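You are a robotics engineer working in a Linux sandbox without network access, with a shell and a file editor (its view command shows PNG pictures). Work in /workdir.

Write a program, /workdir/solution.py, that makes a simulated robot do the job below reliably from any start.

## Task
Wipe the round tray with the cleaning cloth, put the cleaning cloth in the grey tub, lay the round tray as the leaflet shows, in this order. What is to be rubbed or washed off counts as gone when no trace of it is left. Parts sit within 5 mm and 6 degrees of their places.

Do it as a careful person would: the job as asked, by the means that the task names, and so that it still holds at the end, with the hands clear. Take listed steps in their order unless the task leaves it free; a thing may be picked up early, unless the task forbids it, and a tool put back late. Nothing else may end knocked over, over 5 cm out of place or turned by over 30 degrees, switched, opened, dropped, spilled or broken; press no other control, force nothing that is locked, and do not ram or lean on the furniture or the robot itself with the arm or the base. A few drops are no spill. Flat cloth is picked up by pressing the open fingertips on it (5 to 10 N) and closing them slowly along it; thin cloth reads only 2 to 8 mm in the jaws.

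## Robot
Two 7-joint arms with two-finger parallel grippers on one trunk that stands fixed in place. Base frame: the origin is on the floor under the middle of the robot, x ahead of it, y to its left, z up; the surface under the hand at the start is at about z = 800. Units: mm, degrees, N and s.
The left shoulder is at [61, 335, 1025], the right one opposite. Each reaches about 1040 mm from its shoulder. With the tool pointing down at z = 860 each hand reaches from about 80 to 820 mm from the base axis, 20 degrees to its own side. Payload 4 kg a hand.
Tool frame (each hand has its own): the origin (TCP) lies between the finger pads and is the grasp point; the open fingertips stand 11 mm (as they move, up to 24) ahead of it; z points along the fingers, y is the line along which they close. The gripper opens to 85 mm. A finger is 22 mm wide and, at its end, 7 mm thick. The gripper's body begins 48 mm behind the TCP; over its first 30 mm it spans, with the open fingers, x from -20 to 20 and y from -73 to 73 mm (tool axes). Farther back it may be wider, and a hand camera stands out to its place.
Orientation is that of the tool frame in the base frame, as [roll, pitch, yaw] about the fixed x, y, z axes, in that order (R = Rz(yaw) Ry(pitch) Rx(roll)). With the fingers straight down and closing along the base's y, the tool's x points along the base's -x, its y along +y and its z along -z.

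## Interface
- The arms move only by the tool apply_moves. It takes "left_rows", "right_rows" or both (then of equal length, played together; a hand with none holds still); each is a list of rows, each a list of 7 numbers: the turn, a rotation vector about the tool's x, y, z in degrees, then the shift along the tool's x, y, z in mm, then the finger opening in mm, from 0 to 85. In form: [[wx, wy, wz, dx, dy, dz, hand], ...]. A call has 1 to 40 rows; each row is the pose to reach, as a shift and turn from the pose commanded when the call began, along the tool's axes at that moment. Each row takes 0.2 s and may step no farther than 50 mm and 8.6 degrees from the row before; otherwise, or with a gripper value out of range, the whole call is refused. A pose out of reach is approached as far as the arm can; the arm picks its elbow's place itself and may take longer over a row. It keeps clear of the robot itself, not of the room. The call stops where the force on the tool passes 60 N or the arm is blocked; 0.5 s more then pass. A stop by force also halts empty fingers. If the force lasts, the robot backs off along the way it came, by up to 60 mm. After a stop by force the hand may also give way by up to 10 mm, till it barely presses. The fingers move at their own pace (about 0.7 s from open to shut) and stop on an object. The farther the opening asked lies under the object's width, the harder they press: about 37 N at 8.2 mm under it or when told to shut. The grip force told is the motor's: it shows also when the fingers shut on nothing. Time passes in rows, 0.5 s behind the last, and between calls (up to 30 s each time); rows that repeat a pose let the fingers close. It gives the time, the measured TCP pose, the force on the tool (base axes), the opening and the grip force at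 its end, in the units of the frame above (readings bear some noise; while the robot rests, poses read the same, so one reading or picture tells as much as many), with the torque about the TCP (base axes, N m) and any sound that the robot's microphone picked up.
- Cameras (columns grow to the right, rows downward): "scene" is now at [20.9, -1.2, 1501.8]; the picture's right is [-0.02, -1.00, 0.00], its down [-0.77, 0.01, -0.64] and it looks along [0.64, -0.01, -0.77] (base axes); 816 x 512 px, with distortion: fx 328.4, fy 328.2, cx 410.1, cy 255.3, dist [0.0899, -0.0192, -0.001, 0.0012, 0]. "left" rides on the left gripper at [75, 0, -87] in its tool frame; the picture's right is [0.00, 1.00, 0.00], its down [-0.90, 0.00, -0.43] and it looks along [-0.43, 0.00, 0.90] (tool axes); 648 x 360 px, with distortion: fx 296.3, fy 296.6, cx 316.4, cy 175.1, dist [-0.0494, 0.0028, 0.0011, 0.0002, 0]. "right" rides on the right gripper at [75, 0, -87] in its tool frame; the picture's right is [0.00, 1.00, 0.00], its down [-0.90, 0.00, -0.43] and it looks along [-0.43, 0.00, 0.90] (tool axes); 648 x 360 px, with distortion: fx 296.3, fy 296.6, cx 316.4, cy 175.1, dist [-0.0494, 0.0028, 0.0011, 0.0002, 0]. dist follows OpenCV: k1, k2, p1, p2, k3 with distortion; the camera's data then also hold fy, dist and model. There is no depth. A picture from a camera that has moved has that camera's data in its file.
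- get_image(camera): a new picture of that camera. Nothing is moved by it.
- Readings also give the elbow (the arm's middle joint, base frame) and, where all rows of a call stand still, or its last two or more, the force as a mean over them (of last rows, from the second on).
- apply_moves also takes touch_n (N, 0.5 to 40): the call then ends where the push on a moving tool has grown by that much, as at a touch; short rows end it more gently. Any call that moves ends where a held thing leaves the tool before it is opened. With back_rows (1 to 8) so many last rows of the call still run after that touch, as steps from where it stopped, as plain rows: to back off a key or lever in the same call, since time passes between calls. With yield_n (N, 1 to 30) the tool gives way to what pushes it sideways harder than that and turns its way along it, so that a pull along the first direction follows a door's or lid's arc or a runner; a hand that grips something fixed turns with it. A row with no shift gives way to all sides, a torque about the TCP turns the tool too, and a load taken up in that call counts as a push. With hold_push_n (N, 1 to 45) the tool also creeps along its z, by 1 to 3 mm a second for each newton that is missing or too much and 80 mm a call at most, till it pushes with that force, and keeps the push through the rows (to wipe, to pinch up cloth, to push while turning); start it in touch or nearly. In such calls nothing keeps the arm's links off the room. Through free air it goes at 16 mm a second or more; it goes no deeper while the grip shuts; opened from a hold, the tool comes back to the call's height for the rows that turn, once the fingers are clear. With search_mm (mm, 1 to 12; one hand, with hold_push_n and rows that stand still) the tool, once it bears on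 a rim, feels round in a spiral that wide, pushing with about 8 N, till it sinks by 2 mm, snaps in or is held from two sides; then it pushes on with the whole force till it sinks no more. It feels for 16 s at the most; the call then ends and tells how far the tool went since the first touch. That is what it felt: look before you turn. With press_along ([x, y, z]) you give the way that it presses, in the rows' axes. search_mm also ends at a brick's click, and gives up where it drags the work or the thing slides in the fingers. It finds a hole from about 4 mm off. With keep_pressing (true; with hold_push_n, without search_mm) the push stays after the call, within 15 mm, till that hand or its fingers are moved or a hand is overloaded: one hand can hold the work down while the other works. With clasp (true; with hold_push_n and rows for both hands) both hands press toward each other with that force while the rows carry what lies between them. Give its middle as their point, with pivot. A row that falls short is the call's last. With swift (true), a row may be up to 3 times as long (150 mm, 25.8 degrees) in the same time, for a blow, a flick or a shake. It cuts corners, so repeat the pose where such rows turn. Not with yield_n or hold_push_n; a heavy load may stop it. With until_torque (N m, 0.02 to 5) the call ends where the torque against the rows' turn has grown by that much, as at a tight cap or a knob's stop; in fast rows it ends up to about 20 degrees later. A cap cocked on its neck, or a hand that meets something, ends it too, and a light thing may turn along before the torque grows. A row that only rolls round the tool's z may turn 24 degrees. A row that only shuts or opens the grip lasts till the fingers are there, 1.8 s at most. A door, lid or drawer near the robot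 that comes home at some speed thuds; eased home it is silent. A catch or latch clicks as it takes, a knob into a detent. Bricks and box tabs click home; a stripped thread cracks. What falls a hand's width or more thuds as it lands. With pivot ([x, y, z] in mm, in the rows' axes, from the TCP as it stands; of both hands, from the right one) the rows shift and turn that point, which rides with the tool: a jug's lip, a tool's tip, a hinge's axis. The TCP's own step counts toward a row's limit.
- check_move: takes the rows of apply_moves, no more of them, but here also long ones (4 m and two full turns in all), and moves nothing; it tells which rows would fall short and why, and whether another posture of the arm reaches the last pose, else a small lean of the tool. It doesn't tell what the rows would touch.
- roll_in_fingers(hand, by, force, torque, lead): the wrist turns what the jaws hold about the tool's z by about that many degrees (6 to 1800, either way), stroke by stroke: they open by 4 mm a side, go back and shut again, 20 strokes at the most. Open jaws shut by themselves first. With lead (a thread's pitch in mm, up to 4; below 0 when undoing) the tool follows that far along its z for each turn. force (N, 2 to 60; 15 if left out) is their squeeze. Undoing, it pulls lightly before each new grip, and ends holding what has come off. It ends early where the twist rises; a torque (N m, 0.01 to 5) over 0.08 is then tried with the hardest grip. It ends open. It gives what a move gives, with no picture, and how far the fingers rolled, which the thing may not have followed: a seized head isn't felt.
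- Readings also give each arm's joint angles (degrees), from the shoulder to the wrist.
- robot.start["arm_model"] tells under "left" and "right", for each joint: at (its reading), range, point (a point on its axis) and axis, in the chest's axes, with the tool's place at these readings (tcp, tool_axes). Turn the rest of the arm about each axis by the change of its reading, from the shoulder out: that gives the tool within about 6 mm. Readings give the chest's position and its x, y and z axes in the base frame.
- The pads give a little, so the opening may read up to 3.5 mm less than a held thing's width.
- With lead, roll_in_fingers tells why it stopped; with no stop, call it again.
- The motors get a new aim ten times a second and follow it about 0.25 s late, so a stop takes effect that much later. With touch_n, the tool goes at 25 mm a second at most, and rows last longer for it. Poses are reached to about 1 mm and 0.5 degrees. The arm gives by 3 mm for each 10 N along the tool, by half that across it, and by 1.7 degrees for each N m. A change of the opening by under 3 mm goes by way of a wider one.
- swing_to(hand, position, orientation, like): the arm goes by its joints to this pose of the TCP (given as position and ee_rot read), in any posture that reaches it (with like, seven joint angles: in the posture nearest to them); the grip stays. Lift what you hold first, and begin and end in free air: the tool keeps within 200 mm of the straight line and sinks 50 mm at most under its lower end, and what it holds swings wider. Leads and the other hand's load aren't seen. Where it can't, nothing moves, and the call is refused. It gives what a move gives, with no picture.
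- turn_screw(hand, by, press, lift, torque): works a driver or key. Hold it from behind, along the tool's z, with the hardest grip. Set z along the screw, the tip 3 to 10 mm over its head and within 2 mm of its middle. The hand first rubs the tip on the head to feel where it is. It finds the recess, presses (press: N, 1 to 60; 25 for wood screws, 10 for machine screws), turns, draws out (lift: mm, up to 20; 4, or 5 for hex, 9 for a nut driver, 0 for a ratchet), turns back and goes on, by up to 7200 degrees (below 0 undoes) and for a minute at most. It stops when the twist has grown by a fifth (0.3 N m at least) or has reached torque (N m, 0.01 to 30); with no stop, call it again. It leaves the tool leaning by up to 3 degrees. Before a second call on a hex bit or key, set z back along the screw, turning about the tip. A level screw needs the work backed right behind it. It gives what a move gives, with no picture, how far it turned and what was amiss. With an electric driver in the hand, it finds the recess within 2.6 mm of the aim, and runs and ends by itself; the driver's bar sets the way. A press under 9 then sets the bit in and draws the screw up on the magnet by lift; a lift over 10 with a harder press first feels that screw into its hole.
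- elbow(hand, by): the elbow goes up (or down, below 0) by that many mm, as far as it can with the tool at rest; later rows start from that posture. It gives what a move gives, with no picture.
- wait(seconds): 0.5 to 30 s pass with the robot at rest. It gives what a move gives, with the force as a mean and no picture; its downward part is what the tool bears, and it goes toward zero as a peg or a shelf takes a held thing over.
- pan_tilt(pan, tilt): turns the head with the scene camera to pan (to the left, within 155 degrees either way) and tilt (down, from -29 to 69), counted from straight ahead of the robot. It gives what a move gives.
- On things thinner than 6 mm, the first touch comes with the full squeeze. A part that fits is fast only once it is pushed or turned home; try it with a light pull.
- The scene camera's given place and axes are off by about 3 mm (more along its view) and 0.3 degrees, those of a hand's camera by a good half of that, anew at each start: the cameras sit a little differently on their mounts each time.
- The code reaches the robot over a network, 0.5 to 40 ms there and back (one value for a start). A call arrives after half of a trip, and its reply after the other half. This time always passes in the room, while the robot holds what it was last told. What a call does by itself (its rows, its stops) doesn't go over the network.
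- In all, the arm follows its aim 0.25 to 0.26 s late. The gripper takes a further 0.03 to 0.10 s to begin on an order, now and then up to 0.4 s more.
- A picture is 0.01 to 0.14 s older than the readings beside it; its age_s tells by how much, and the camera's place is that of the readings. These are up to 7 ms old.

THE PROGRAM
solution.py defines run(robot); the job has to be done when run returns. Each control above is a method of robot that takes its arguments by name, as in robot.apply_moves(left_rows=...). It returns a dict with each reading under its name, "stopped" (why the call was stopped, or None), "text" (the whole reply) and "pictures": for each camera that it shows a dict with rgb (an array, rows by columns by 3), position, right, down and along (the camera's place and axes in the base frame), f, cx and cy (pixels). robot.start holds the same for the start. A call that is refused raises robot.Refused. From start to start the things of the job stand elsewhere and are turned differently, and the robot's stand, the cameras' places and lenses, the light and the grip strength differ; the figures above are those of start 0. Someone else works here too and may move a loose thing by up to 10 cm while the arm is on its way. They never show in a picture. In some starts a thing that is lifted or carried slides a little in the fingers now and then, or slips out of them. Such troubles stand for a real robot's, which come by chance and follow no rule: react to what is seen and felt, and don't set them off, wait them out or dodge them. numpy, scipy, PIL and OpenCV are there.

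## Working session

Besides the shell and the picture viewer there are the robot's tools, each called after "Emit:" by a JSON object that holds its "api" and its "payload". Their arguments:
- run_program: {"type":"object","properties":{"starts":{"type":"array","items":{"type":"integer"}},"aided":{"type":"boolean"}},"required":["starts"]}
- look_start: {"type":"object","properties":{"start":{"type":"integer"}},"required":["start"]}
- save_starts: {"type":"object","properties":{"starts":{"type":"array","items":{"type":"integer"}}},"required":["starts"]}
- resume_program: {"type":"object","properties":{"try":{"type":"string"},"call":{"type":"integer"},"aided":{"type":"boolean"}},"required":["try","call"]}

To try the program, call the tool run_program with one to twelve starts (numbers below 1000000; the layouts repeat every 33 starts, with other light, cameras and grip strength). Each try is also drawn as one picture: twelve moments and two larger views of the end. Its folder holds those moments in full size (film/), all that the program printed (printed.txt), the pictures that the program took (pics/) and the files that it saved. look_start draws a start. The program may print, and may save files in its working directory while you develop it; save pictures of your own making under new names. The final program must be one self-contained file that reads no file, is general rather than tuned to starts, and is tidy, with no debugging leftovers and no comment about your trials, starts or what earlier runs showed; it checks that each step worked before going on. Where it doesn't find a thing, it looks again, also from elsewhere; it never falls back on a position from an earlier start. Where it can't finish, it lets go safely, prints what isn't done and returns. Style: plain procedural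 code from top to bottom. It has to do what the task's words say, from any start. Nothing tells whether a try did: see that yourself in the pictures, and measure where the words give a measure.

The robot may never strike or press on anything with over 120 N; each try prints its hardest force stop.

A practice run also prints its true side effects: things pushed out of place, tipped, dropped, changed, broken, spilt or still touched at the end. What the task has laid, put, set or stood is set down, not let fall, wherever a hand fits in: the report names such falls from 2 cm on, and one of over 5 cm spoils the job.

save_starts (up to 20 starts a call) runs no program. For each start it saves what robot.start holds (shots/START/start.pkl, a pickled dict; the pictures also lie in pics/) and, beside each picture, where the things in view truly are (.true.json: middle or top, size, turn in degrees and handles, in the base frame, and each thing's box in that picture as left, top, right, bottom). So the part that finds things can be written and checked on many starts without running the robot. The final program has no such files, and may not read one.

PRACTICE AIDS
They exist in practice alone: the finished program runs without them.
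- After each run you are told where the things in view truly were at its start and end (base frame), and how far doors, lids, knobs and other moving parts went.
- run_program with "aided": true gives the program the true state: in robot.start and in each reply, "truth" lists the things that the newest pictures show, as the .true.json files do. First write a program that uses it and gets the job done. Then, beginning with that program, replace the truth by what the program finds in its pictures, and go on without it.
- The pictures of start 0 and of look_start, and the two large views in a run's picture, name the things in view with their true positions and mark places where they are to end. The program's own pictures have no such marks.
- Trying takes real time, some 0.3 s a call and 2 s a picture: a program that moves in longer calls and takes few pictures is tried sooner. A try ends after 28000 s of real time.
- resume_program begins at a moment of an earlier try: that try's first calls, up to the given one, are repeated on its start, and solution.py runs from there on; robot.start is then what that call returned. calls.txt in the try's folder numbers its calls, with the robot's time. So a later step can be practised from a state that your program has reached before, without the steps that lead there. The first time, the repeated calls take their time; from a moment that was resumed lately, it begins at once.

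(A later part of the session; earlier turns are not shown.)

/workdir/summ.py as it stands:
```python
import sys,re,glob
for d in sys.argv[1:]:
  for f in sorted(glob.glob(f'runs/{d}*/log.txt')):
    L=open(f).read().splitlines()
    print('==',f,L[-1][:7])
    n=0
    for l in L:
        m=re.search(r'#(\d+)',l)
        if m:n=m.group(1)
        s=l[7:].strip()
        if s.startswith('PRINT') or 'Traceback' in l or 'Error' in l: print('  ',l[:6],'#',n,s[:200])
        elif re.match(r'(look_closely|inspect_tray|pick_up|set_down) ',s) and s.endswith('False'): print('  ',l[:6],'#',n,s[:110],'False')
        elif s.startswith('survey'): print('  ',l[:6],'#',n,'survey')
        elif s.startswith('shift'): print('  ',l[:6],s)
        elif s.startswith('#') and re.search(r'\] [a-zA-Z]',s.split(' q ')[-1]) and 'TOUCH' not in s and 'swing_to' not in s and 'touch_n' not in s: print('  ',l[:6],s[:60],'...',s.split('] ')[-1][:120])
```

Emit:
{"api": "run_program", "payload": {"starts": [660,681,661,663,665,666,667,668,672,673,675,676], "aided": true}}

```text
start 660: the program ran to its end; ended at 498 s after 289 calls; force stops 0; side effects: none; picture: runs/027_start660/film.png
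truly, at the start (base frame, mm): cleaning cloth middle [736.0, -196.0, 818.0]; round tray middle [742.0, -195.0, 815.0], turned -90.0 degrees; cloth tub top [495.0, -261.0, 804.0], turned -89.0 degrees; coaster middle [389.0, 30.0, 810.0], turned -90.0 degrees; tooth beaker middle [481.0, 30.0, 848.0], turned -90.0 degrees; coaster middle [389.0, -60.0, 810.0], turned -90.0 degrees; tooth beaker middle [481.0, -60.0, 848.0], turned -90.0 degrees; oblong soap dish middle [571.0, 145.0, 806.0], turned 77.0 degrees; wrapped soap middle [389.0, 113.0, 815.0], turned -90.0 degrees; cotton pad jar middle [571.0, 325.0, 830.0], turned -92.0 degrees; jar lid middle [481.0, 154.0, 819.0], turned 119.0 degrees; steel service tray middle [435.0, 75.0, 807.0], turned -90.0 degrees; grey tub middle [495.0, -261.0, 827.0], turned -89.0 degrees
truly, at the end (base frame, mm): cleaning cloth middle [495.0, -262.0, 817.0]; round tray middle [742.0, -195.0, 815.0], turned -90.0 degrees; cloth tub top [495.0, -261.0, 804.0], turned -89.0 degrees; coaster middle [792.0, -149.0, 811.0], turned -90.0 degrees; tooth beaker middle [793.0, -151.0, 854.0], turned -79.0 degrees; coaster middle [793.0, -240.0, 811.0], turned -54.0 degrees; tooth beaker middle [792.0, -240.0, 854.0], turned -139.0 degrees; oblong soap dish middle [693.0, -154.0, 811.0], turned 90.0 degrees; wrapped soap middle [693.0, -154.0, 821.0], turned -89.0 degrees; cotton pad jar middle [691.0, -250.0, 835.0], turned -128.0 degrees; jar lid middle [691.0, -250.0, 873.0], turned 107.0 degrees; grey tub middle [495.0, -261.0, 827.0], turned -89.0 degrees; squeegee middle [653.0, 718.0, 812.0], turned 90.0 degrees
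truly, parts that move: amenity box lid turns from 0 (shut) to 100 (open) degrees: -0 at the start, -0 to -0 on the way, -0 at the end; towel ring turns from 0 (shut) to 100 (open) degrees: 0 at the start, 0 to 0 on the way, 0 at the end; basin stopper slides from 0 (shut) to 13 (open) mm: 13 at the start, 13 to 13 on the way, 13 at the end; right cupboard door turns from 0 (shut) to 100 (open) degrees: 0 at the start, 0 to 0 on the way, 0 at the end

start 681: the program ran to its end; ended at 553 s after 328 calls; force stops 0; side effects: none; picture: runs/027_start681/film.png
truly, at the start (base frame, mm): cleaning cloth middle [736.0, -246.0, 818.0]; round tray middle [742.0, -245.0, 815.0], turned -90.0 degrees; cloth tub top [472.0, -315.0, 804.0], turned -93.0 degrees; coaster middle [573.0, -35.0, 806.0], turned 32.0 degrees; tooth beaker middle [560.0, 163.0, 844.0], turned 11.0 degrees; coaster middle [389.0, -110.0, 810.0], turned -90.0 degrees; tooth beaker middle [578.0, 77.0, 844.0], turned 161.0 degrees; oblong soap dish middle [580.0, 333.0, 806.0], turned -159.0 degrees; wrapped soap middle [360.0, 84.0, 815.0], turned -94.0 degrees; cotton pad jar middle [481.0, 155.0, 834.0], turned -90.0 degrees; jar lid middle [456.0, -28.0, 819.0], turned 156.0 degrees; steel service tray middle [435.0, 25.0, 807.0], turned -90.0 degrees; grey tub middle [472.0, -315.0, 827.0], turned -93.0 degrees
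truly, at the end (base frame, mm): cleaning cloth middle [472.0, -318.0, 817.0]; round tray middle [742.0, -245.0, 815.0], turned -90.0 degrees; cloth tub top [472.0, -315.0, 804.0], turned -93.0 degrees; coaster middle [793.0, -198.0, 811.0], turned 68.0 degrees; tooth beaker middle [793.0, -201.0, 854.0], turned -37.0 degrees; coaster middle [792.0, -289.0, 811.0], turned 139.0 degrees; tooth beaker middle [792.0, -289.0, 854.0], turned 89.0 degrees; oblong soap dish middle [693.0, -205.0, 811.0], turned 90.0 degrees; wrapped soap middle [694.0, -205.0, 821.0], turned -90.0 degrees; cotton pad jar middle [691.0, -299.0, 835.0], turned -127.0 degrees; jar lid middle [690.0, -298.0, 873.0], turned 120.0 degrees; grey tub middle [472.0, -315.0, 827.0], turned -93.0 degrees; squeegee middle [653.0, 668.0, 812.0], turned 90.0 degrees
truly, parts that move: amenity box lid turns from 0 (shut) to 100 (open) degrees: -0 at the start, -0 to -0 on the way, -0 at the end; towel ring turns from 0 (shut) to 100 (open) degrees: 0 at the start, 0 to 0 on the way, 0 at the end; basin stopper slides from 0 (shut) to 13 (open) mm: 13 at the start, 13 to 13 on the way, 13 at the end; top drawer slides from 0 (shut) to 380 (open) mm: 0 at the start, 0 to 0 on the way, 0 at the end

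start 661: the program ran to its end; ended at 480 s after 297 calls; force stops 0; side effects: none; picture: runs/027_start661/film.png
truly, at the start (base frame, mm): cleaning cloth middle [686.0, -96.0, 818.0]; round tray middle [692.0, -95.0, 815.0], turned -90.0 degrees; cloth tub top [359.0, -157.0, 804.0], turned -91.0 degrees; coaster middle [335.0, 117.0, 810.0], turned -89.0 degrees; tooth beaker middle [439.0, 189.0, 848.0], turned 175.0 degrees; coaster middle [397.0, 28.0, 810.0], turned 135.0 degrees; tooth beaker middle [525.0, 103.0, 844.0], turned 82.0 degrees; oblong soap dish middle [332.0, 292.0, 810.0], turned -89.0 degrees; wrapped soap middle [343.0, 208.0, 815.0], turned -1.0 degrees; cotton pad jar middle [448.0, 299.0, 834.0], turned -4.0 degrees; jar lid middle [437.0, 411.0, 815.0], turned 82.0 degrees; grey tub middle [359.0, -157.0, 827.0], turned -91.0 degrees; steel service tray middle [380.0, 163.0, 807.0], turned -89.0 degrees
truly, at the end (base frame, mm): cleaning cloth middle [361.0, -159.0, 817.0]; round tray middle [692.0, -95.0, 815.0], turned -90.0 degrees; cloth tub top [359.0, -157.0, 804.0], turned -91.0 degrees; coaster middle [742.0, -143.0, 811.0], turned -132.0 degrees; tooth beaker middle [744.0, -143.0, 854.0], turned 150.0 degrees; coaster middle [744.0, -50.0, 811.0], turned 111.0 degrees; tooth beaker middle [744.0, -50.0, 854.0], turned 94.0 degrees; oblong soap dish middle [643.0, -55.0, 811.0], turned -90.0 degrees; wrapped soap middle [643.0, -55.0, 821.0], turned -89.0 degrees; cotton pad jar middle [643.0, -148.0, 835.0], turned -53.0 degrees; jar lid middle [643.0, -149.0, 873.0], turned 23.0 degrees; grey tub middle [359.0, -157.0, 827.0], turned -91.0 degrees
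truly, parts that move: amenity box lid turns from 0 (shut) to 100 (open) degrees: -0 at the start, -0 to -0 on the way, -0 at the end; towel ring turns from 0 (shut) to 100 (open) degrees: 0 at the start, 0 to 0 on the way, 0 at the end; basin stopper slides from 0 (shut) to 13 (open) mm: 13 at the start, 13 to 13 on the way, 13 at the end; right cupboard door turns from 0 (shut) to 100 (open) degrees: 0 at the start, 0 to 0 on the way, 0 at the end; top drawer slides from 0 (shut) to 380 (open) mm: 0 at the start, 0 to 0 on the way, 0 at the end

start 663: the program ran to its end; ended at 450 s after 264 calls; force stops 0; side effects: none; picture: runs/027_start663/film.png
truly, at the start (base frame, mm): cleaning cloth middle [686.0, -245.0, 818.0]; round tray middle [692.0, -245.0, 815.0], turned -90.0 degrees; cloth tub top [376.0, -310.0, 804.0], turned -99.0 degrees; coaster middle [339.0, -20.0, 810.0], turned -90.0 degrees; tooth beaker middle [431.0, -20.0, 848.0], turned -90.0 degrees; coaster middle [339.0, -110.0, 810.0], turned -90.0 degrees; tooth beaker middle [431.0, -110.0, 848.0], turned -90.0 degrees; oblong soap dish middle [339.0, 155.0, 810.0], turned -90.0 degrees; wrapped soap middle [339.0, 63.0, 815.0], turned -90.0 degrees; cotton pad jar middle [514.0, 53.0, 830.0], turned 1.0 degrees; jar lid middle [442.0, 117.0, 819.0], turned 85.0 degrees; steel service tray middle [385.0, 25.0, 807.0], turned -90.0 degrees; grey tub middle [376.0, -310.0, 827.0], turned -99.0 degrees
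truly, at the end (base frame, mm): cleaning cloth middle [380.0, -312.0, 817.0]; round tray middle [692.0, -245.0, 815.0], turned -90.0 degrees; cloth tub top [376.0, -310.0, 804.0], turned -99.0 degrees; coaster middle [742.0, -289.0, 811.0], turned -150.0 degrees; tooth beaker middle [742.0, -291.0, 854.0], turned -149.0 degrees; coaster middle [742.0, -199.0, 811.0], turned -78.0 degrees; tooth beaker middle [743.0, -200.0, 854.0], turned -127.0 degrees; oblong soap dish middle [643.0, -204.0, 811.0], turned -90.0 degrees; wrapped soap middle [642.0, -205.0, 821.0], turned -89.0 degrees; cotton pad jar middle [642.0, -299.0, 835.0], turned -35.0 degrees; jar lid middle [642.0, -299.0, 873.0], turned 86.0 degrees; grey tub middle [376.0, -310.0, 827.0], turned -99.0 degrees; squeegee middle [603.0, 668.0, 812.0], turned 90.0 degrees
truly, parts that move: amenity box lid turns from 0 (shut) to 100 (open) degrees: -0 at the start, -0 to -0 on the way, -0 at the end; towel ring turns from 0 (shut) to 100 (open) degrees: 0 at the start, 0 to 0 on the way, 0 at the end; basin stopper slides from 0 (shut) to 13 (open) mm: 13 at the start, 13 to 13 on the way, 13 at the end; right cupboard door turns from 0 (shut) to 100 (open) degrees: 0 at the start, 0 to 0 on the way, 0 at the end

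start 665: the program ran to its end; ended at 417 s after 245 calls; force stops 0; side effects: none; picture: runs/027_start665/film.png
truly, at the start (base frame, mm): cleaning cloth middle [736.0, -196.0, 818.0]; round tray middle [742.0, -195.0, 815.0], turned -90.0 degrees; cloth tub top [439.0, -243.0, 804.0], turned -93.0 degrees; coaster middle [579.0, 25.0, 806.0], turned 55.0 degrees; tooth beaker middle [481.0, 30.0, 848.0], turned -90.0 degrees; coaster middle [389.0, -60.0, 810.0], turned -90.0 degrees; tooth beaker middle [481.0, -60.0, 848.0], turned -90.0 degrees; oblong soap dish middle [389.0, 205.0, 810.0], turned -90.0 degrees; wrapped soap middle [405.0, 29.0, 815.0], turned -61.0 degrees; cotton pad jar middle [448.0, 108.0, 834.0], turned 174.0 degrees; jar lid middle [365.0, 315.0, 815.0], turned 26.0 degrees; grey tub middle [439.0, -243.0, 827.0], turned -93.0 degrees; steel service tray middle [435.0, 75.0, 807.0], turned -90.0 degrees
truly, at the end (base frame, mm): cleaning cloth middle [442.0, -244.0, 817.0]; round tray middle [742.0, -195.0, 815.0], turned -90.0 degrees; cloth tub top [439.0, -243.0, 804.0], turned -93.0 degrees; coaster middle [792.0, -148.0, 811.0], turned -29.0 degrees; tooth beaker middle [792.0, -148.0, 854.0], turned -126.0 degrees; coaster middle [792.0, -241.0, 811.0], turned -54.0 degrees; tooth beaker middle [792.0, -240.0, 854.0], turned -139.0 degrees; oblong soap dish middle [693.0, -156.0, 811.0], turned -90.0 degrees; wrapped soap middle [692.0, -155.0, 821.0], turned -90.0 degrees; cotton pad jar middle [691.0, -249.0, 835.0], turned 102.0 degrees; jar lid middle [691.0, -249.0, 873.0], turned -35.0 degrees; grey tub middle [439.0, -243.0, 827.0], turned -93.0 degrees; squeegee middle [653.0, 718.0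, 812.0], turned 90.0 degrees
truly, parts that move: amenity box lid turns from 0 (shut) to 100 (open) degrees: -0 at the start, -0 to -0 on the way, -0 at the end; towel ring turns from 0 (shut) to 100 (open) degrees: 0 at the start, 0 to 0 on the way, 0 at the end; basin stopper slides from 0 (shut) to 13 (open) mm: 13 at the start, 13 to 13 on the way, 13 at the end

start 666: the program ran to its end; ended at 555 s after 329 calls; force stops 0; side effects: none; picture: runs/027_start666/film.png
truly, at the start (base frame, mm): cleaning cloth middle [736.0, -196.0, 818.0]; round tray middle [742.0, -195.0, 815.0], turned -90.0 degrees; cloth tub top [490.0, -277.0, 804.0], turned -91.0 degrees; coaster middle [389.0, 30.0, 810.0], turned -90.0 degrees; tooth beaker middle [481.0, 30.0, 848.0], turned -90.0 degrees; coaster middle [371.0, -50.0, 810.0], turned 89.0 degrees; tooth beaker middle [496.0, -55.0, 848.0], turned 41.0 degrees; oblong soap dish middle [423.0, 207.0, 810.0], turned -14.0 degrees; wrapped soap middle [389.0, 113.0, 815.0], turned -90.0 degrees; cotton pad jar middle [528.0, 406.0, 830.0], turned -12.0 degrees; jar lid middle [564.0, 172.0, 815.0], turned -148.0 degrees; grey tub middle [490.0, -277.0, 827.0], turned -91.0 degrees; steel service tray middle [435.0, 75.0, 807.0], turned -90.0 degrees; towel ring middle [260.0, -250.0, 670.0], turned to 0.0 degrees (shut 0.0, open 100.0)
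truly, at the end (base frame, mm): cleaning cloth middle [494.0, -279.0, 817.0]; round tray middle [742.0, -195.0, 815.0], turned -90.0 degrees; cloth tub top [490.0, -277.0, 804.0], turned -91.0 degrees; coaster middle [792.0, -148.0, 811.0], turned -91.0 degrees; tooth beaker middle [794.0, -240.0, 854.0], turned -126.0 degrees; coaster middle [793.0, -240.0, 811.0], turned 77.0 degrees; tooth beaker middle [791.0, -146.0, 854.0], turned 55.0 degrees; oblong soap dish middle [691.0, -153.0, 811.0], turned 90.0 degrees; wrapped soap middle [692.0, -154.0, 821.0], turned -91.0 degrees; cotton pad jar middle [692.0, -250.0, 835.0], turned -60.0 degrees; jar lid middle [692.0, -249.0, 873.0], turned -149.0 degrees; grey tub middle [490.0, -277.0, 827.0], turned -91.0 degrees; squeegee middle [653.0, 718.0, 812.0], turned 90.0 degrees
truly, parts that move: towel ring turns from 0 (shut) to 100 (open) degrees: 0 at the start, 0 to 0 on the way, 0 at the end; amenity box lid turns from 0 (shut) to 100 (open) degrees: -0 at the start, -0 to -0 on the way, -0 at the end; basin stopper slides from 0 (shut) to 13 (open) mm: 13 at the start, 13 to 13 on the way, 13 at the end; right cupboard door turns from 0 (shut) to 100 (open) degrees: 0 at the start, 0 to 0 on the way, 0 at the end; top drawer slides from 0 (shut) to 380 (open) mm: 0 at the start, 0 to 0 on the way, 0 at the end

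start 667: the program ran to its end; ended at 493 s after 288 calls; force stops 0; side effects: none; picture: runs/027_start667/film.png
truly, at the start (base frame, mm): cleaning cloth middle [686.0, -145.0, 818.0]; round tray middle [692.0, -145.0, 815.0], turned -90.0 degrees; cloth tub top [392.0, -197.0, 804.0], turned -96.0 degrees; coaster middle [331.0, 76.0, 810.0], turned -118.0 degrees; tooth beaker middle [510.0, 167.0, 844.0], turned -61.0 degrees; coaster middle [432.0, -13.0, 810.0], turned 85.0 degrees; tooth beaker middle [327.0, 170.0, 848.0], turned -97.0 degrees; oblong soap dish middle [339.0, 255.0, 810.0], turned -90.0 degrees; wrapped soap middle [419.0, 163.0, 815.0], turned -91.0 degrees; cotton pad jar middle [431.0, 255.0, 834.0], turned -90.0 degrees; jar lid middle [518.0, 275.0, 815.0], turned 90.0 degrees; grey tub middle [392.0, -197.0, 827.0], turned -96.0 degrees; steel service tray middle [385.0, 125.0, 807.0], turned -90.0 degrees
truly, at the end (base frame, mm): cleaning cloth middle [396.0, -200.0, 817.0]; round tray middle [692.0, -145.0, 815.0], turned -90.0 degrees; cloth tub top [392.0, -197.0, 804.0], turned -96.0 degrees; coaster middle [743.0, -99.0, 811.0], turned 146.0 degrees; tooth beaker middle [744.0, -99.0, 854.0], turned -62.0 degrees; coaster middle [742.0, -190.0, 811.0], turned 38.0 degrees; tooth beaker middle [741.0, -189.0, 854.0], turned -145.0 degrees; oblong soap dish middle [641.0, -105.0, 811.0], turned -90.0 degrees; wrapped soap middle [642.0, -104.0, 821.0], turned -91.0 degrees; cotton pad jar middle [640.0, -200.0, 835.0], turned -126.0 degrees; jar lid middle [640.0, -199.0, 873.0], turned 90.0 degrees; grey tub middle [392.0, -197.0, 827.0], turned -96.0 degrees; squeegee middle [603.0, 768.0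, 812.0], turned 90.0 degrees
truly, parts that move: amenity box lid turns from 0 (shut) to 100 (open) degrees: -0 at the start, -0 to -0 on the way, -0 at the end; towel ring turns from 0 (shut) to 100 (open) degrees: 0 at the start, 0 to 0 on the way, 0 at the end; basin stopper slides from 0 (shut) to 13 (open) mm: 13 at the start, 13 to 13 on the way, 13 at the end; right cupboard door turns from 0 (shut) to 100 (open) degrees: 0 at the start, 0 to 0 on the way, 0 at the end

start 668: the program ran to its end; ended at 562 s after 334 calls; force stops 0; side effects: none; picture: runs/027_start668/film.png
truly, at the start (base frame, mm): cleaning cloth middle [686.0, -145.0, 818.0]; round tray middle [692.0, -145.0, 815.0], turned -90.0 degrees; cloth tub top [428.0, -201.0, 804.0], turned -85.0 degrees; coaster middle [333.0, 115.0, 810.0], turned -32.0 degrees; tooth beaker middle [394.0, 335.0, 844.0], turned -137.0 degrees; coaster middle [339.0, -10.0, 810.0], turned -90.0 degrees; tooth beaker middle [431.0, -10.0, 848.0], turned -90.0 degrees; oblong soap dish middle [527.0, 288.0, 806.0], turned -112.0 degrees; wrapped soap middle [355.0, 207.0, 815.0], turned 0.0 degrees; cotton pad jar middle [526.0, 164.0, 830.0], turned -71.0 degrees; jar lid middle [431.0, 165.0, 819.0], turned -90.0 degrees; steel service tray middle [385.0, 125.0, 807.0], turned -90.0 degrees; grey tub middle [428.0, -201.0, 827.0], turned -85.0 degrees
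truly, at the end (base frame, mm): cleaning cloth middle [431.0, -201.0, 817.0]; round tray middle [692.0, -145.0, 815.0], turned -90.0 degrees; cloth tub top [428.0, -201.0, 804.0], turned -85.0 degrees; coaster middle [742.0, -189.0, 811.0], turned -76.0 degrees; tooth beaker middle [742.0, -95.0, 854.0], turned -137.0 degrees; coaster middle [742.0, -98.0, 811.0], turned -114.0 degrees; tooth beaker middle [742.0, -189.0, 854.0], turned -150.0 degrees; oblong soap dish middle [642.0, -105.0, 811.0], turned -90.0 degrees; wrapped soap middle [643.0, -105.0, 821.0], turned -90.0 degrees; cotton pad jar middle [643.0, -199.0, 835.0], turned -58.0 degrees; jar lid middle [644.0, -199.0, 873.0], turned -130.0 degrees; grey tub middle [428.0, -201.0, 827.0], turned -85.0 degrees; squeegee middle [603.0, 768.0, 812.0], turned 90.0 degrees
truly, parts that move: amenity box lid turns from 0 (shut) to 100 (open) degrees: -0 at the start, -0 to -0 on the way, -0 at the end; towel ring turns from 0 (shut) to 100 (open) degrees: 0 at the start, 0 to 0 on the way, 0 at the end; basin stopper slides from 0 (shut) to 13 (open) mm: 13 at the start, 13 to 13 on the way, 13 at the end; right cupboard door turns from 0 (shut) to 100 (open) degrees: 0 at the start, 0 to 0 on the way, 0 at the end

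start 672: the program ran to its end; ended at 652 s after 393 calls; force stops 0; side effects: none; picture: runs/027_start672/film.png
truly, at the start (base frame, mm): cleaning cloth middle [686.0, -146.0, 818.0]; round tray middle [692.0, -145.0, 815.0], turned -90.0 degrees; cloth tub top [398.0, -212.0, 804.0], turned -93.0 degrees; coaster middle [339.0, 80.0, 810.0], turned -90.0 degrees; tooth beaker middle [431.0, 80.0, 848.0], turned -90.0 degrees; coaster middle [450.0, -3.0, 810.0], turned 1.0 degrees; tooth beaker middle [524.0, 93.0, 844.0], turned 129.0 degrees; oblong soap dish middle [337.0, 194.0, 810.0], turned 60.0 degrees; wrapped soap middle [503.0, 425.0, 811.0], turned 52.0 degrees; cotton pad jar middle [431.0, 255.0, 834.0], turned -90.0 degrees; jar lid middle [431.0, 165.0, 819.0], turned -90.0 degrees; grey tub middle [398.0, -212.0, 827.0], turned -93.0 degrees; steel service tray middle [385.0, 125.0, 807.0], turned -90.0 degrees
truly, at the end (base frame, mm): cleaning cloth middle [399.0, -214.0, 817.0]; round tray middle [692.0, -145.0, 815.0], turned -90.0 degrees; cloth tub top [398.0, -212.0, 804.0], turned -93.0 degrees; coaster middle [743.0, -191.0, 811.0], turned -138.0 degrees; tooth beaker middle [743.0, -191.0, 854.0], turned -85.0 degrees; coaster middle [743.0, -98.0, 811.0], turned 12.0 degrees; tooth beaker middle [742.0, -98.0, 854.0], turned 161.0 degrees; oblong soap dish middle [642.0, -105.0, 811.0], turned 90.0 degrees; wrapped soap middle [642.0, -105.0, 821.0], turned -90.0 degrees; cotton pad jar middle [642.0, -201.0, 835.0], turned -127.0 degrees; jar lid middle [642.0, -200.0, 873.0], turned -137.0 degrees; grey tub middle [398.0, -212.0, 827.0], turned -93.0 degrees; squeegee middle [603.0, 768.0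, 812.0], turned 90.0 degrees
truly, parts that move: amenity box lid turns from 0 (shut) to 100 (open) degrees: -0 at the start, -0 to -0 on the way, -0 at the end; towel ring turns from 0 (shut) to 100 (open) degrees: 0 at the start, 0 to 0 on the way, 0 at the end; right cupboard door turns from 0 (shut) to 100 (open) degrees: 0 at the start, 0 to 0 on the way, 0 at the end; basin stopper slides from 0 (shut) to 13 (open) mm: 13 at the start, 13 to 13 on the way, 13 at the end; top drawer slides from 0 (shut) to 380 (open) mm: 0 at the start, 0 to 0 on the way, 0 at the end

start 673: the program ran to its end; ended at 464 s after 273 calls; force stops 0; side effects: none; picture: runs/027_start673/film.png
truly, at the start (base frame, mm): cleaning cloth middle [736.0, -196.0, 818.0]; round tray middle [742.0, -195.0, 815.0], turned -90.0 degrees; cloth tub top [416.0, -252.0, 804.0], turned -89.0 degrees; coaster middle [389.0, 30.0, 810.0], turned -90.0 degrees; tooth beaker middle [481.0, 30.0, 848.0], turned -90.0 degrees; coaster middle [389.0, -60.0, 810.0], turned -90.0 degrees; tooth beaker middle [504.0, -67.0, 848.0], turned 117.0 degrees; oblong soap dish middle [454.0, 205.0, 810.0], turned -77.0 degrees; wrapped soap middle [369.0, 185.0, 815.0], turned 179.0 degrees; cotton pad jar middle [579.0, 176.0, 830.0], turned 131.0 degrees; jar lid middle [481.0, 115.0, 819.0], turned -90.0 degrees; steel service tray middle [435.0, 75.0, 807.0], turned -90.0 degrees; grey tub middle [416.0, -252.0, 827.0], turned -89.0 degrees
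truly, at the end (base frame, mm): cleaning cloth middle [419.0, -256.0, 817.0]; round tray middle [742.0, -195.0, 815.0], turned -90.0 degrees; cloth tub top [416.0, -252.0, 804.0], turned -89.0 degrees; coaster middle [794.0, -148.0, 811.0], turned -54.0 degrees; tooth beaker middle [794.0, -148.0, 854.0], turned -126.0 degrees; coaster middle [791.0, -242.0, 811.0], turned 138.0 degrees; tooth beaker middle [793.0, -243.0, 854.0], turned 93.0 degrees; oblong soap dish middle [693.0, -154.0, 811.0], turned -90.0 degrees; wrapped soap middle [693.0, -153.0, 821.0], turned -90.0 degrees; cotton pad jar middle [692.0, -250.0, 835.0], turned 131.0 degrees; jar lid middle [693.0, -249.0, 873.0], turned -126.0 degrees; grey tub middle [416.0, -252.0, 827.0], turned -89.0 degrees; squeegee middle [653.0, 718.0, 812.0], turned 90.0 degrees
truly, parts that move: amenity box lid turns from 0 (shut) to 100 (open) degrees: -0 at the start, -0 to -0 on the way, -0 at the end; towel ring turns from 0 (shut) to 100 (open) degrees: 0 at the start, 0 to 0 on the way, 0 at the end; basin stopper slides from 0 (shut) to 13 (open) mm: 13 at the start, 13 to 13 on the way, 13 at the end; right cupboard door turns from 0 (shut) to 100 (open) degrees: 0 at the start, 0 to 0 on the way, 0 at the end

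start 675: the program ran to its end; ended at 565 s after 335 calls; force stops 0; side effects: none; picture: runs/027_start675/film.png
truly, at the start (base frame, mm): cleaning cloth middle [686.0, -46.0, 818.0]; round tray middle [692.0, -45.0, 815.0], turned -90.0 degrees; cloth tub top [402.0, -67.0, 804.0], turned -102.0 degrees; coaster middle [519.0, 381.0, 806.0], turned 24.0 degrees; tooth beaker middle [427.0, 235.0, 848.0], turned -89.0 degrees; coaster middle [411.0, 136.0, 810.0], turned 12.0 degrees; tooth beaker middle [346.0, 222.0, 848.0], turned 13.0 degrees; oblong soap dish middle [332.0, 409.0, 810.0], turned -89.0 degrees; wrapped soap middle [333.0, 317.0, 815.0], turned -89.0 degrees; cotton pad jar middle [400.0, 414.0, 834.0], turned -178.0 degrees; jar lid middle [425.0, 320.0, 819.0], turned -89.0 degrees; steel service tray middle [380.0, 279.0, 807.0], turned -89.0 degrees; grey tub middle [402.0, -67.0, 827.0], turned -102.0 degrees
truly, at the end (base frame, mm): cleaning cloth middle [405.0, -68.0, 817.0]; round tray middle [692.0, -45.0, 815.0], turned -90.0 degrees; cloth tub top [402.0, -67.0, 804.0], turned -102.0 degrees; coaster middle [743.0, 2.0, 811.0], turned 75.0 degrees; tooth beaker middle [743.0, 2.0, 854.0], turned -100.0 degrees; coaster middle [742.0, -91.0, 811.0], turned -84.0 degrees; tooth beaker middle [742.0, -91.0, 854.0], turned 1.0 degrees; oblong soap dish middle [642.0, -4.0, 811.0], turned -90.0 degrees; wrapped soap middle [641.0, -4.0, 821.0], turned -90.0 degrees; cotton pad jar middle [643.0, -99.0, 835.0], turned 147.0 degrees; jar lid middle [642.0, -99.0, 873.0], turned -148.0 degrees
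truly, parts that move: amenity box lid turns from 0 (shut) to 100 (open) degrees: -0 at the start, -0 to -0 on the way, -0 at the end; towel ring turns from 0 (shut) to 100 (open) degrees: 0 at the start, 0 to 0 on the way, 0 at the end; basin stopper slides from 0 (shut) to 13 (open) mm: 13 at the start, 13 to 13 on the way, 13 at the end

start 676: the program ran to its end; ended at 512 s after 318 calls; force stops 0; side effects: none; picture: runs/027_start676/film.png
truly, at the start (base frame, mm): cleaning cloth middle [686.0, -145.0, 818.0]; round tray middle [692.0, -145.0, 815.0], turned -90.0 degrees; cloth tub top [416.0, -199.0, 804.0], turned -86.0 degrees; coaster middle [339.0, 80.0, 810.0], turned -90.0 degrees; tooth beaker middle [431.0, 80.0, 848.0], turned -90.0 degrees; coaster middle [324.0, -6.0, 810.0], turned 153.0 degrees; tooth beaker middle [393.0, 169.0, 848.0], turned -176.0 degrees; oblong soap dish middle [339.0, 255.0, 810.0], turned -90.0 degrees; wrapped soap middle [518.0, 414.0, 811.0], turned 171.0 degrees; cotton pad jar middle [529.0, 88.0, 830.0], turned 14.0 degrees; jar lid middle [523.0, 327.0, 815.0], turned -43.0 degrees; grey tub middle [416.0, -199.0, 827.0], turned -86.0 degrees; steel service tray middle [385.0, 125.0, 807.0], turned -90.0 degrees
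truly, at the end (base frame, mm): cleaning cloth middle [418.0, -202.0, 817.0]; round tray middle [692.0, -145.0, 815.0], turned -90.0 degrees; cloth tub top [416.0, -199.0, 804.0], turned -86.0 degrees; coaster middle [742.0, -100.0, 811.0], turned -78.0 degrees; tooth beaker middle [745.0, -191.0, 854.0], turned -150.0 degrees; coaster middle [743.0, -192.0, 811.0], turned 153.0 degrees; tooth beaker middle [743.0, -98.0, 854.0], turned 173.0 degrees; oblong soap dish middle [642.0, -103.0, 811.0], turned -90.0 degrees; wrapped soap middle [641.0, -104.0, 821.0], turned -90.0 degrees; cotton pad jar middle [642.0, -200.0, 835.0], turned 26.0 degrees; jar lid middle [642.0, -201.0, 873.0], turned -66.0 degrees; grey tub middle [416.0, -199.0, 827.0], turned -86.0 degrees; squeegee middle [603.0, 768.0, 812.0], turned 90.0 degrees
truly, parts that move: amenity box lid turns from 0 (shut) to 100 (open) degrees: -0 at the start, -0 to -0 on the way, -0 at the end; towel ring turns from 0 (shut) to 100 (open) degrees: 0 at the start, 0 to 0 on the way, 0 at the end; basin stopper slides from 0 (shut) to 13 (open) mm: 13 at the start, 13 to 13 on the way, 13 at the end; right cupboard door turns from 0 (shut) to 100 (open) degrees: 0 at the start, 0 to 0 on the way, 0 at the end; top drawer slides from 0 (shut) to 380 (open) mm: 0 at the start, 0 to 0 on the way, 0 at the end
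```

```bash
cd /workdir; python summ.py 027 2>&1 | grep -v "survey\|shift" | cut -c1-170 | tail -32; grep -h "shift" runs/027_*/log.txt | cut -c16-40 | tr '\n' ' '; echo; grep -h MEAS runs/027_*/log.txt | cut -c38-100; grep -n "beaker" runs/027_start668/log.txt | grep "CONF\|SEAT\|EXP\|LEAN" | cut -c1-200 | tail -32
```

```text
== runs/027_start660/log.txt  497.8 
== runs/027_start661/log.txt  479.9 
== runs/027_start663/log.txt  449.7 
== runs/027_start665/log.txt  416.6 
== runs/027_start666/log.txt  554.8 
    266.0 #141 r n14 [521.1 110.1 879.4] w 44.5 f [ 2.1 -2.7 -1.6] q [ ... stopped in row 11 (right hand): the held thing left the tool
    266.0 # 141 set_down <plan right <dish [421.5 206.9 804. ] y-13.2 s0.75>->[ 690.3 -154.5  805. ] w56 take[421.9 206.6 826. False
== runs/027_start667/log.txt  492.7 
    409.7 # 232 pick_up <plan right <soap [419.6 163.5 804. ] y-90.6 s0.81>->[ 641.6 -103.9  810. ] w40 take[419.6 163.5 837.5 False
== runs/027_start668/log.txt  561.8 
    420.0 # 242 set_down <plan right <beaker [431.9 -11.8 804. ] y0.0 s0.69>->[ 742.1 -190.3  810. ] w57.6 take[432.  -11.8 88 False
== runs/027_start672/log.txt  652.0 
    296.0 # 155 pick_up <plan right <coaster [450.4  -3.7 804. ] y0.0 s0.48>->[742.4 -99.4 805. ] w62.6 take[442.9  -8.8 827.2 False
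    426.0 #242 r n13 [499.6  18.5 926. ] w 45.3 f [ 2.1 -3.2 -0.3] q [ ... stopped in row 7 (right hand): the held thing left the tool
    426.0 # 242 set_down <plan right <beaker [431.3  79.3 804. ] y0.0 s0.66>->[ 742.9 -191.8  810. ] w57.6 take[430.5  78.9 88 False
    508.8 # 301 set_down <plan right <beaker [524.5  92.1 800. ] y0.0 s0.43>->[742.8 -98.6 810. ] w57.6 take[524.1  92.3 883.9 False
== runs/027_start673/log.txt  464.2 
== runs/027_start675/log.txt  564.8 
    224.5 # 122 pick_up <plan right <dish [330.7 407.8 804. ] y-88.9 s0.83>->[641.7  -5.4 805. ] w56 take[330.8 401.2 828.5  9 False
== runs/027_start676/log.txt  512.2 
== runs/027_start681/log.txt  552.9 
[-1.5  1.3  1.6] [-0.1  0.7 -0.2] [ 2.   1.2 -1.6] [-0.8  0.7  2.6] [-0.3  1.6  0.3] [-0.2  1.2 -0.8] [-2.   1.1 -1.2] [ 2.5  1.8 -0.6] [ 2.1 -0.6 -0.2] [ 1.3 -1.7 -1.4] [-0.  -1.2  1.2] [ 0.5 -0.7 -2. ] [-0.9 -1.2  0.1] [-1.   1.1 -2.2] [2.  2.4 1.3] [-2.2 -1.3 -0.7] [ 0.9  0.6 -0.1] [ 0.3  0.8 -1.1] [-1.2 -1.5  0.5] 
00. ] y-0.0 s0.78 lean[ 0. -0.]> tray err [ 0.9 -0.2  0. ] tilt
 ] y-0.0 s0.97 lean[-0. -0.]> tray err [ 0.2 -0.6 -0. ] tilt 0
00. ] y0.0 s0.96 lean[-0. -0.]> tray err [ 0.9 -0.3 -0. ] tilt 
00. ] y-0.0 s0.91 lean[0. 0.]> tray err [ 1.4  1.2 -0. ] tilt 0
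00. ] y-0.0 s0.92 lean[0. 0.]> tray err [-1.7  0.5 -0. ] tilt 0
00. ] y-0.0 s0.97 lean[0. 0.]> tray err [-0.   1.2  0. ] tilt 0
00. ] y-0.0 s0.94 lean[-0.  0.]> tray err [ 0.4 -0.2  0. ] tilt
00. ] y-0.0 s0.97 lean[-0. -0.]> tray err [ 0.4 -0.4 -0. ] tilt
00. ] y0.0 s0.97 lean[-0. -0.]> tray err [-0.4 -0.5 -0. ] tilt 
 ] y0.0 s0.94 lean[ 0. -0.]> tray err [-0.3 -0.4  0. ] tilt 0
00. ] y0.0 s0.97 lean[-0. -0.]> tray err [ 0.5 -0.7 -0. ] tilt 
00. ] y-0.0 s0.97 lean[-0.  0.]> tray err [-0.1  1.   0. ] tilt
521: 389.3   CONF beaker err [ 0.7 -0.8  0. ] tilt 0
527: 391.9   CONF beaker err [ 0.9 -1.8  0. ] tilt 0
529: 391.9   CONF beaker err [ 0.9 -1.8  0. ] tilt 0
540: 403.2   EXP <beaker [ 740.9 -190.8  847.4] y-23.8> beaker err [ 0.9  0.2 -4.6] tilt 0 FIT beaker err [ 1.5  0.3 -4.6] tilt 0 SLID [0.6 0.1 0. ] 0.0
545: 408.2   EXP <beaker [ 742.2 -190.3  824.1] y-23.7> beaker err [ 1.2  0.7 -4.9] tilt 0 FIT beaker err [ 1.8  0.8 -4.9] tilt 0 SLID [0.6 0.1 0. ] 0.0
550: 411.6   EXP <beaker [ 741.3 -189.9  824.8] y-23.7> beaker err [ 1.3  1.1 -4.2] tilt 0 FIT beaker err [ 1.9  1.2 -4.2] tilt 0 SLID [0.6 0.1 0. ] 0.0
555: 415.0   EXP <beaker [ 740.7 -191.5  823.6] y-23.7> beaker err [ 0.7  0.5 -4.4] tilt 0 FIT beaker err [ 1.1  0.6 -4.4] tilt 0 SLID [0.4 0.1 0. ] 0.0
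561: 420.0   SEAT beaker [ 0.9  0.  14.3] False
577: 438.7   LEAN <beaker [431.3 -10.2 804. ] y-0.0 s0.78> beaker err [ 0.3 -0.2  0. ] tilt 0 True
602: 449.5   CONF beaker err [ 1.6 -0.3  0. ] tilt 0
604: 449.5   CONF beaker err [-1.3  0.9  0. ] tilt 0
609: 451.9   CONF beaker err [ 1.1 -0.9  0. ] tilt 0
612: 451.9   CONF beaker err [ 1.1 -0.9  0. ] tilt 0
618: 454.9   CONF beaker err [ 1.2 -1.3  0. ] tilt 0
620: 454.9   CONF beaker err [ 1.2 -1.3  0. ] tilt 0
632: 467.0   EXP <beaker [ 741.9 -189.7  845. ] y-59.8> beaker err [-1.1  0.3  0. ] tilt 0 FIT beaker err [-0.6 -0.4 -0. ] tilt 0 SLID [ 0.6 -0.7 -0. ] 0.0
635: 470.6   SEAT beaker [-0.4  0.   0.1] True
641: 474.7   CONF beaker err [ 0.8 -1.3  0. ] tilt 0
648: 474.7   CONF beaker err [ 0.8 -1.3  0. ] tilt 0
662: 480.6   CONF beaker err [-1.3  0.5  0. ] tilt 0
667: 483.6   CONF beaker err [ 0.7 -0.5  0. ] tilt 0
673: 486.3   LEAN <beaker [394.6 334.5 800. ] y0.0 s0.61> beaker err [ 0.6 -0.5  0. ] tilt 0 True
678: 486.3   CONF beaker err [ 0.7 -0.5  0. ] tilt 0
684: 490.9   CONF beaker err [ 0.6 -1.   0. ] tilt 0
686: 490.9   CONF beaker err [ 0.6 -1.   0. ] tilt 0
697: 505.1   EXP <beaker [743.8 -98.6 849.1] y-0.0> beaker err [ 0.8 -1.6  0.1] tilt 0 FIT beaker err [ 1.1 -1.7  0.1] tilt 0 SLID [ 0.3 -0.1  0. ] 0.0
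701: 509.6   SEAT beaker [0.1 1.3 0.3] True
707: 514.4   CONF beaker err [ 0.1 -1.1  0. ] tilt 0
712: 514.4   CONF beaker err [ 1.5 -2.1  0. ] tilt 0
714: 514.4   CONF beaker err [ 0.1 -1.1  0. ] tilt 0
788: 557.7   CONF beaker err [ 1.5 -1.   0. ] tilt 0
790: 557.7   CONF beaker err [-0.1 -0.2  0. ] tilt 0
```

```bash
cd /workdir; sed -n '529,562p;697,716p' runs/027_start668/log.txt | cut -c1-190; sed -n '/^ *4[89][0-9]\.\|^ *50[0-9]\./p' runs/027_start672/log.txt | grep -v confirm | cut -c1-190 | tail -28
```

```text
 391.9   CONF beaker err [ 0.9 -1.8  0. ] tilt 0
 391.9 confirm <beaker [431.9 -11.8 804. ] y0.0 s0.69> . => 0.98
 391.9 all_there . => True
 393.4   #223 r n1 touch_n=4 [432.3 -12.1 920.9] w 76.6 f [-1.1  0.4 -0.7] q [ 32  27 -13  97   9  49 -12] 
 395.3   #224 r n1 touch_n=4 [432.1  -9.8 886.2] w 76.6 f [-0.1  0.1 -0.5] q [ 32  30 -12 100  10  42 -14] 
 396.0   #225 r n1 touch_n=6 [432.  -11.9 887. ] w 76.6 f [-0.4  0.   0. ] q [ 32  30 -12 100  10  44 -14] 
 397.6   #226 r n3 [432.  -11.8 887.2] w 56.4 f [-0.5  1.1  0.6] q [ 32  30 -12 100  10  44 -14] 
 397.6 pick_up <plan right <beaker [431.9 -11.8 804. ] y0.0 s0.69>->[ 742.1 -190.3  810. ] w57.6 take[432.  -11.8 887.2  35.8   7.8] put[ 742.3 -190.2  892.8   12.     8. ] c30.0 wide75.6> =
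 398.5   #227 r n2 [432.3 -11.9 898.9] w 56.4 f [-0.5 -0.3 -2.5] q [ 32  29 -13  99  10  46 -14] 
 403.2   #228 r n19 [ 741.  -190.9  930.6] w 56.2 f [-0.4 -0.1 -1.5] q [10 54 -5 43  4 75 -1] 
 403.2   #229 pic right
 403.2   EXP <beaker [ 740.9 -190.8  847.4] y-23.8> beaker err [ 0.9  0.2 -4.6] tilt 0 FIT beaker err [ 1.5  0.3 -4.6] tilt 0 SLID [0.6 0.1 0. ] 0.0
 403.2 held_part <plan right <beaker [431.9 -11.8 804. ] y0.0 s0.69>->[ 742.1 -190.3  810. ] w57.6 take[432.  -11.8 887.2  35.8   7.8] put[ 742.3 -190.2  892.8   12.     8. ] c30.0 wide75.6>
 407.3   #230 r n16 touch_n=3 [ 742.  -190.3  888.6] w 56.2 f [ 0.6 -0.2 -0.1] q [10 55 -5 48  4 69 -1] stopped in row 16 (right hand): TOUCH
 408.2   #231 r n2 [ 742.3 -190.4  907.3] w 56.2 f [-0.3 -0.1 -0.8] q [10 55 -5 45  4 72 -1] 
 408.2   #232 pic right
 408.2   EXP <beaker [ 742.2 -190.3  824.1] y-23.7> beaker err [ 1.2  0.7 -4.9] tilt 0 FIT beaker err [ 1.8  0.8 -4.9] tilt 0 SLID [0.6 0.1 0. ] 0.0
 408.2 held_part <plan right <beaker [431.9 -11.8 804. ] y0.0 s0.69>->[ 742.1 -190.3  810. ] w57.6 take[432.  -11.8 887.2  35.8   7.8] put[ 742.3 -190.2  892.8   12.     8. ] c30.0 wide75.6>
 410.7   #233 r n8 touch_n=3 [ 741.2 -191.3  888.8] w 56.2 f [-1.3 -0.4 -0.9] q [10 55 -5 48  4 69 -1] stopped in row 8 (right hand): TOUCH
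 411.6   #234 r n2 [ 741.4 -190.   908. ] w 56.2 f [-0.7  0.6 -0.9] q [10 55 -5 46  4 72 -1] 
 411.6   #235 pic right
 411.6   EXP <beaker [ 741.3 -189.9  824.8] y-23.7> beaker err [ 1.3  1.1 -4.2] tilt 0 FIT beaker err [ 1.9  1.2 -4.2] tilt 0 SLID [0.6 0.1 0. ] 0.0
 411.6 held_part <plan right <beaker [431.9 -11.8 804. ] y0.0 s0.69>->[ 742.1 -190.3  810. ] w57.6 take[432.  -11.8 887.2  35.8   7.8] put[ 742.3 -190.2  892.8   12.     8. ] c30.0 wide75.6>
 414.1   #236 r n8 touch_n=3 [ 741.9 -191.4  888.9] w 56.2 f [-0.6 -0.6  0.5] q [10 55 -5 48  4 69 -1] stopped in row 8 (right hand): TOUCH
 415.0   #237 r n2 [ 740.8 -191.6  906.8] w 56.2 f [-1.   0.5 -1.4] q [10 54 -5 46  4 72 -1] 
 415.0   #238 pic right
 415.0   EXP <beaker [ 740.7 -191.5  823.6] y-23.7> beaker err [ 0.7  0.5 -4.4] tilt 0 FIT beaker err [ 1.1  0.6 -4.4] tilt 0 SLID [0.4 0.1 0. ] 0.0
 415.0 held_part <plan right <beaker [431.9 -11.8 804. ] y0.0 s0.69>->[ 742.1 -190.3  810. ] w57.6 take[432.  -11.8 887.2  35.8   7.8] put[ 742.3 -190.2  892.8   12.     8. ] c30.0 wide75.6>
 416.0   #239 r n1 touch_n=6 [ 743.1 -190.4  907.2] w 56.2 f [-0.8  0.5 -1.8] q [10 55 -5 45  4 72 -1] 
 416.8   #240 r n1 touch_n=6 [ 741.  -190.3  906.9] w 56.2 f [ 0.2  0.5 -0.5] q [10 55 -5 46  4 72 -1] 
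 419.1   #241 r n8 touch_n=3 [ 741.7 -190.2  888.8] w 56.2 f [-0.6 -0.7  0.1] q [10 55 -5 48  4 69 -1] stopped in row 8 (right hand): TOUCH
 420.0   #242 r n2 [ 742.7 -190.4  907.5] w 56.2 f [ 1.8  0.1 -1.4] q [10 55 -5 45  4 72 -1] 
 420.0   SEAT beaker [ 0.9  0.  14.3] False
 420.0 set_down <plan right <beaker [431.9 -11.8 804. ] y0.0 s0.69>->[ 742.1 -190.3  810. ] w57.6 take[432.  -11.8 887.2  35.8   7.8] put[ 742.3 -190.2  892.8   12.     8. ] c30.0 wide75.6> 
 505.1   EXP <beaker [743.8 -98.6 849.1] y-0.0> beaker err [ 0.8 -1.6  0.1] tilt 0 FIT beaker err [ 1.1 -1.7  0.1] tilt 0 SLID [ 0.3 -0.1  0. ] 0.0
 505.1 held_part <plan right <beaker [394.6 334.  800. ] y0.0 s0.61>->[742.2 -98.6 810. ] w57.6 take[393.4 334.  883.9  60.   21.7] put[742.2 -98.7 894.1  60.   22. ] c25.3 wide75.6> 0.00 Fa
 506.0   #298 r n1 touch_n=6 [741.1 -98.7 932.5] w 57.1 f [-1.1  0.4 -1.2] q [  2  54 -26  50   7  63  42] 
 509.6   #299 r n16 touch_n=3 [740.9 -97.2 894.2] w 57.1 f [0.6 0.9 0.5] q [  2  56 -26  54   7  57  43] stopped in row 15 (right hand): TOUCH
 509.6   SEAT beaker [0.1 1.3 0.3] True
 509.6 set_down <plan right <beaker [742.4 -97.3 810. ] y-90.0 s0.61>->[742.2 -98.6 810. ] w57.6 take[393.4 334.  883.9  60.   21.7] put[742.2 -98.7 894.1  60.   22. ] c25.3 wide75.6> => Tru
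 511.3   #300 r n3 [740.9 -96.2 894.1] w 75.9 f [-0.2 -0.1  1.1] q [  2  56 -26  54   7  57  43] 
 512.4   #301 r n3 [740.9 -96.5 932.6] w 75.9 f [-1.   0.6  0.6] q [  2  54 -27  50   6  63  42] 
 514.4   #302 r n7 [ 685.  -118.3  941.7] w 85.1 f [0.4 0.3 0.5] q [14 39 -8 74  7 47 -4] 
 514.4   #303 pic right
 514.4   CONF beaker err [ 0.1 -1.1  0. ] tilt 0
 514.4 confirm <beaker [742.1 -96.1 810. ] y-90.0 s0.61> . => 0.94
 514.4 look_closely <beaker [742.1 -96.1 810. ] y-90.0 s0.61> => True
 514.4   CONF tray err [ 0.8 -0.4  0. ] tilt 0
 514.4 follow <tray [ 692.4 -145.2  800. ] y-0.0 s0.94 lean[-0.  0.]> . => <tray [ 692.8 -145.4  800. ] y-0.0 s0.95 lean[-0. -0.]>
 514.4   CONF beaker err [ 1.5 -2.1  0. ] tilt 0
 514.4 confirm <beaker [ 743.5 -191.1  810. ] y-90.0 s0.78> . => 0.79
 514.4   CONF beaker err [ 0.1 -1.1  0. ] tilt 0
 514.4 confirm <beaker [742.1 -96.1 810. ] y-90.0 s0.61> . => 0.98
 514.4   CONF dish err [-0.5 -1.2  0.4] tilt 0 dyaw 0.4
 487.4   #285 r n1 touch_n=6 [524.2  92.3 883.8] w 76.1 f [ 0.7 -0.3  0.2] q [ 35  42 -11  78   9  46   0] 
 489.6   #286 r n3 [524.1  92.3 883.9] w 57.0 f [-1.  -0.2  1.9] q [ 35  42 -11  78   9  46   0] 
 489.6 pick_up <plan right <beaker [524.5  92.1 800. ] y0.0 s0.43>->[742.8 -98.6 810. ] w57.6 take[524.1  92.3 883.9  47.9  14.7] put[742.9 -98.5 893.6  48.   15. ] c19.1 wide75.6> => True
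 490.6   #287 r n2 [523.9  92.4 895.4] w 57.0 f [-0.1 -0.5  0.1] q [ 35  41 -12  78   9  47   0] 
 494.9   #288 r n18 [743.1 -99.4 930. ] w 56.3 f [-0.9 -0.2 -1.7] q [ 10  55 -15  43   5  70  29] 
 494.9   #289 pic right
 494.9   EXP <beaker [743.5 -99.6 846.1] y0.1> beaker err [ 0.5 -0.6 11.1] tilt 1 FIT beaker err [ 0.6 -0.1 11.1] tilt 1 SLID [0.1 0.5 0. ] 0.0
 494.9 held_part <plan right <beaker [524.5  92.1 800. ] y0.0 s0.43>->[742.8 -98.6 810. ] w57.6 take[524.1  92.3 883.9  47.9  14.7] put[742.9 -98.5 893.6  48.   15. ] c19.1 wide75.6> 0.00 Fa
 497.6   #290 r n16 touch_n=3 [743.5 -98.9 905.4] w 56.3 f [-0.4  0.6 -0.7] q [ 10  56 -15  46   5  66  29] stopped in row 10 (right hand): TOUCH
 498.7   #291 r n2 [743.3 -98.3 919.3] w 56.3 f [ 0.2  0.1 -0.5] q [ 10  55 -15  45   5  68  29] 
 498.7   #292 pic right
 498.7   EXP <beaker [743.7 -98.5 835.4] y-0.0> beaker err [ 0.7 -0.5 11.4] tilt 1 FIT beaker err [ 1.2 -0.1 11.4] tilt 1 SLID [0.5 0.3 0. ] 0.0
 498.7 held_part <plan right <beaker [524.5  92.1 800. ] y0.0 s0.43>->[742.8 -98.6 810. ] w57.6 take[524.1  92.3 883.9  47.9  14.7] put[742.9 -98.5 893.6  48.   15. ] c19.1 wide75.6> 0.00 Tr
 499.7   #293 r n1 touch_n=6 [742.  -99.4 920.3] w 56.3 f [-0.4 -0.7 -1.6] q [ 10  55 -15  45   5  67  29] 
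 501.5   #294 r n12 touch_n=3 [741.8 -98.4 905.4] w 56.3 f [-0.1  0.9 -0.4] q [ 10  56 -15  47   5  65  29] stopped in row 7 (right hand): TOUCH
 502.5   #295 r n2 [741.3 -98.6 918.9] w 56.3 f [-0.1  0.4 -0.1] q [ 10  55 -15  46   5  67  29] 
 502.5   #296 pic right
 502.5   EXP <beaker [741.7 -98.8 835. ] y0.1> beaker err [-0.3 -0.8 11. ] tilt 1 FIT beaker err [ 0.2 -0.4 11. ] tilt 1 SLID [0.5 0.3 0. ] 0.0
 502.5 held_part <plan right <beaker [524.5  92.1 800. ] y0.0 s0.43>->[742.8 -98.6 810. ] w57.6 take[524.1  92.3 883.9  47.9  14.7] put[742.9 -98.5 893.6  48.   15. ] c19.1 wide75.6> 0.00 Tr
 504.6   #297 r n12 touch_n=3 [741.7 -98.4 905.4] w 56.3 f [0.6 0.3 0.4] q [ 10  56 -15  47   5  65  29] stopped in row 7 (right hand): TOUCH
 505.6   #298 r n2 [742.7 -99.1 919.8] w 56.3 f [-0.6  0.2 -0.9] q [ 10  56 -15  44   5  68  29] 
 505.6   #299 pic right
 505.6   EXP <beaker [743.1 -99.3 835.9] y-0.0> beaker err [ 1.1 -1.3 10.9] tilt 1 FIT beaker err [ 1.1 -0.9 10.9] tilt 1 SLID [-0.   0.4  0. ] 0.0
 505.6 held_part <plan right <beaker [524.5  92.1 800. ] y0.0 s0.43>->[742.8 -98.6 810. ] w57.6 take[524.1  92.3 883.9  47.9  14.7] put[742.9 -98.5 893.6  48.   15. ] c19.1 wide75.6> 0.00 Tr
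 507.7   #300 r n12 touch_n=3 [742.2 -98.6 905.5] w 56.3 f [-0.4 -0.6  1.1] q [ 10  56 -15  46   5  66  29] stopped in row 7 (right hand): TOUCH
 508.8   #301 r n2 [741.8 -98.3 919.1] w 56.3 f [ 0.3  0.2 -0.7] q [ 10  55 -14  45   5  67  29] 
 508.8   SEAT beaker [-0.6  0.5 25.2] False
 508.8 set_down <plan right <beaker [524.5  92.1 800. ] y0.0 s0.43>->[742.8 -98.6 810. ] w57.6 take[524.1  92.3 883.9  47.9  14.7] put[742.9 -98.5 893.6  48.   15. ] c19.1 wide75.6> => False
```

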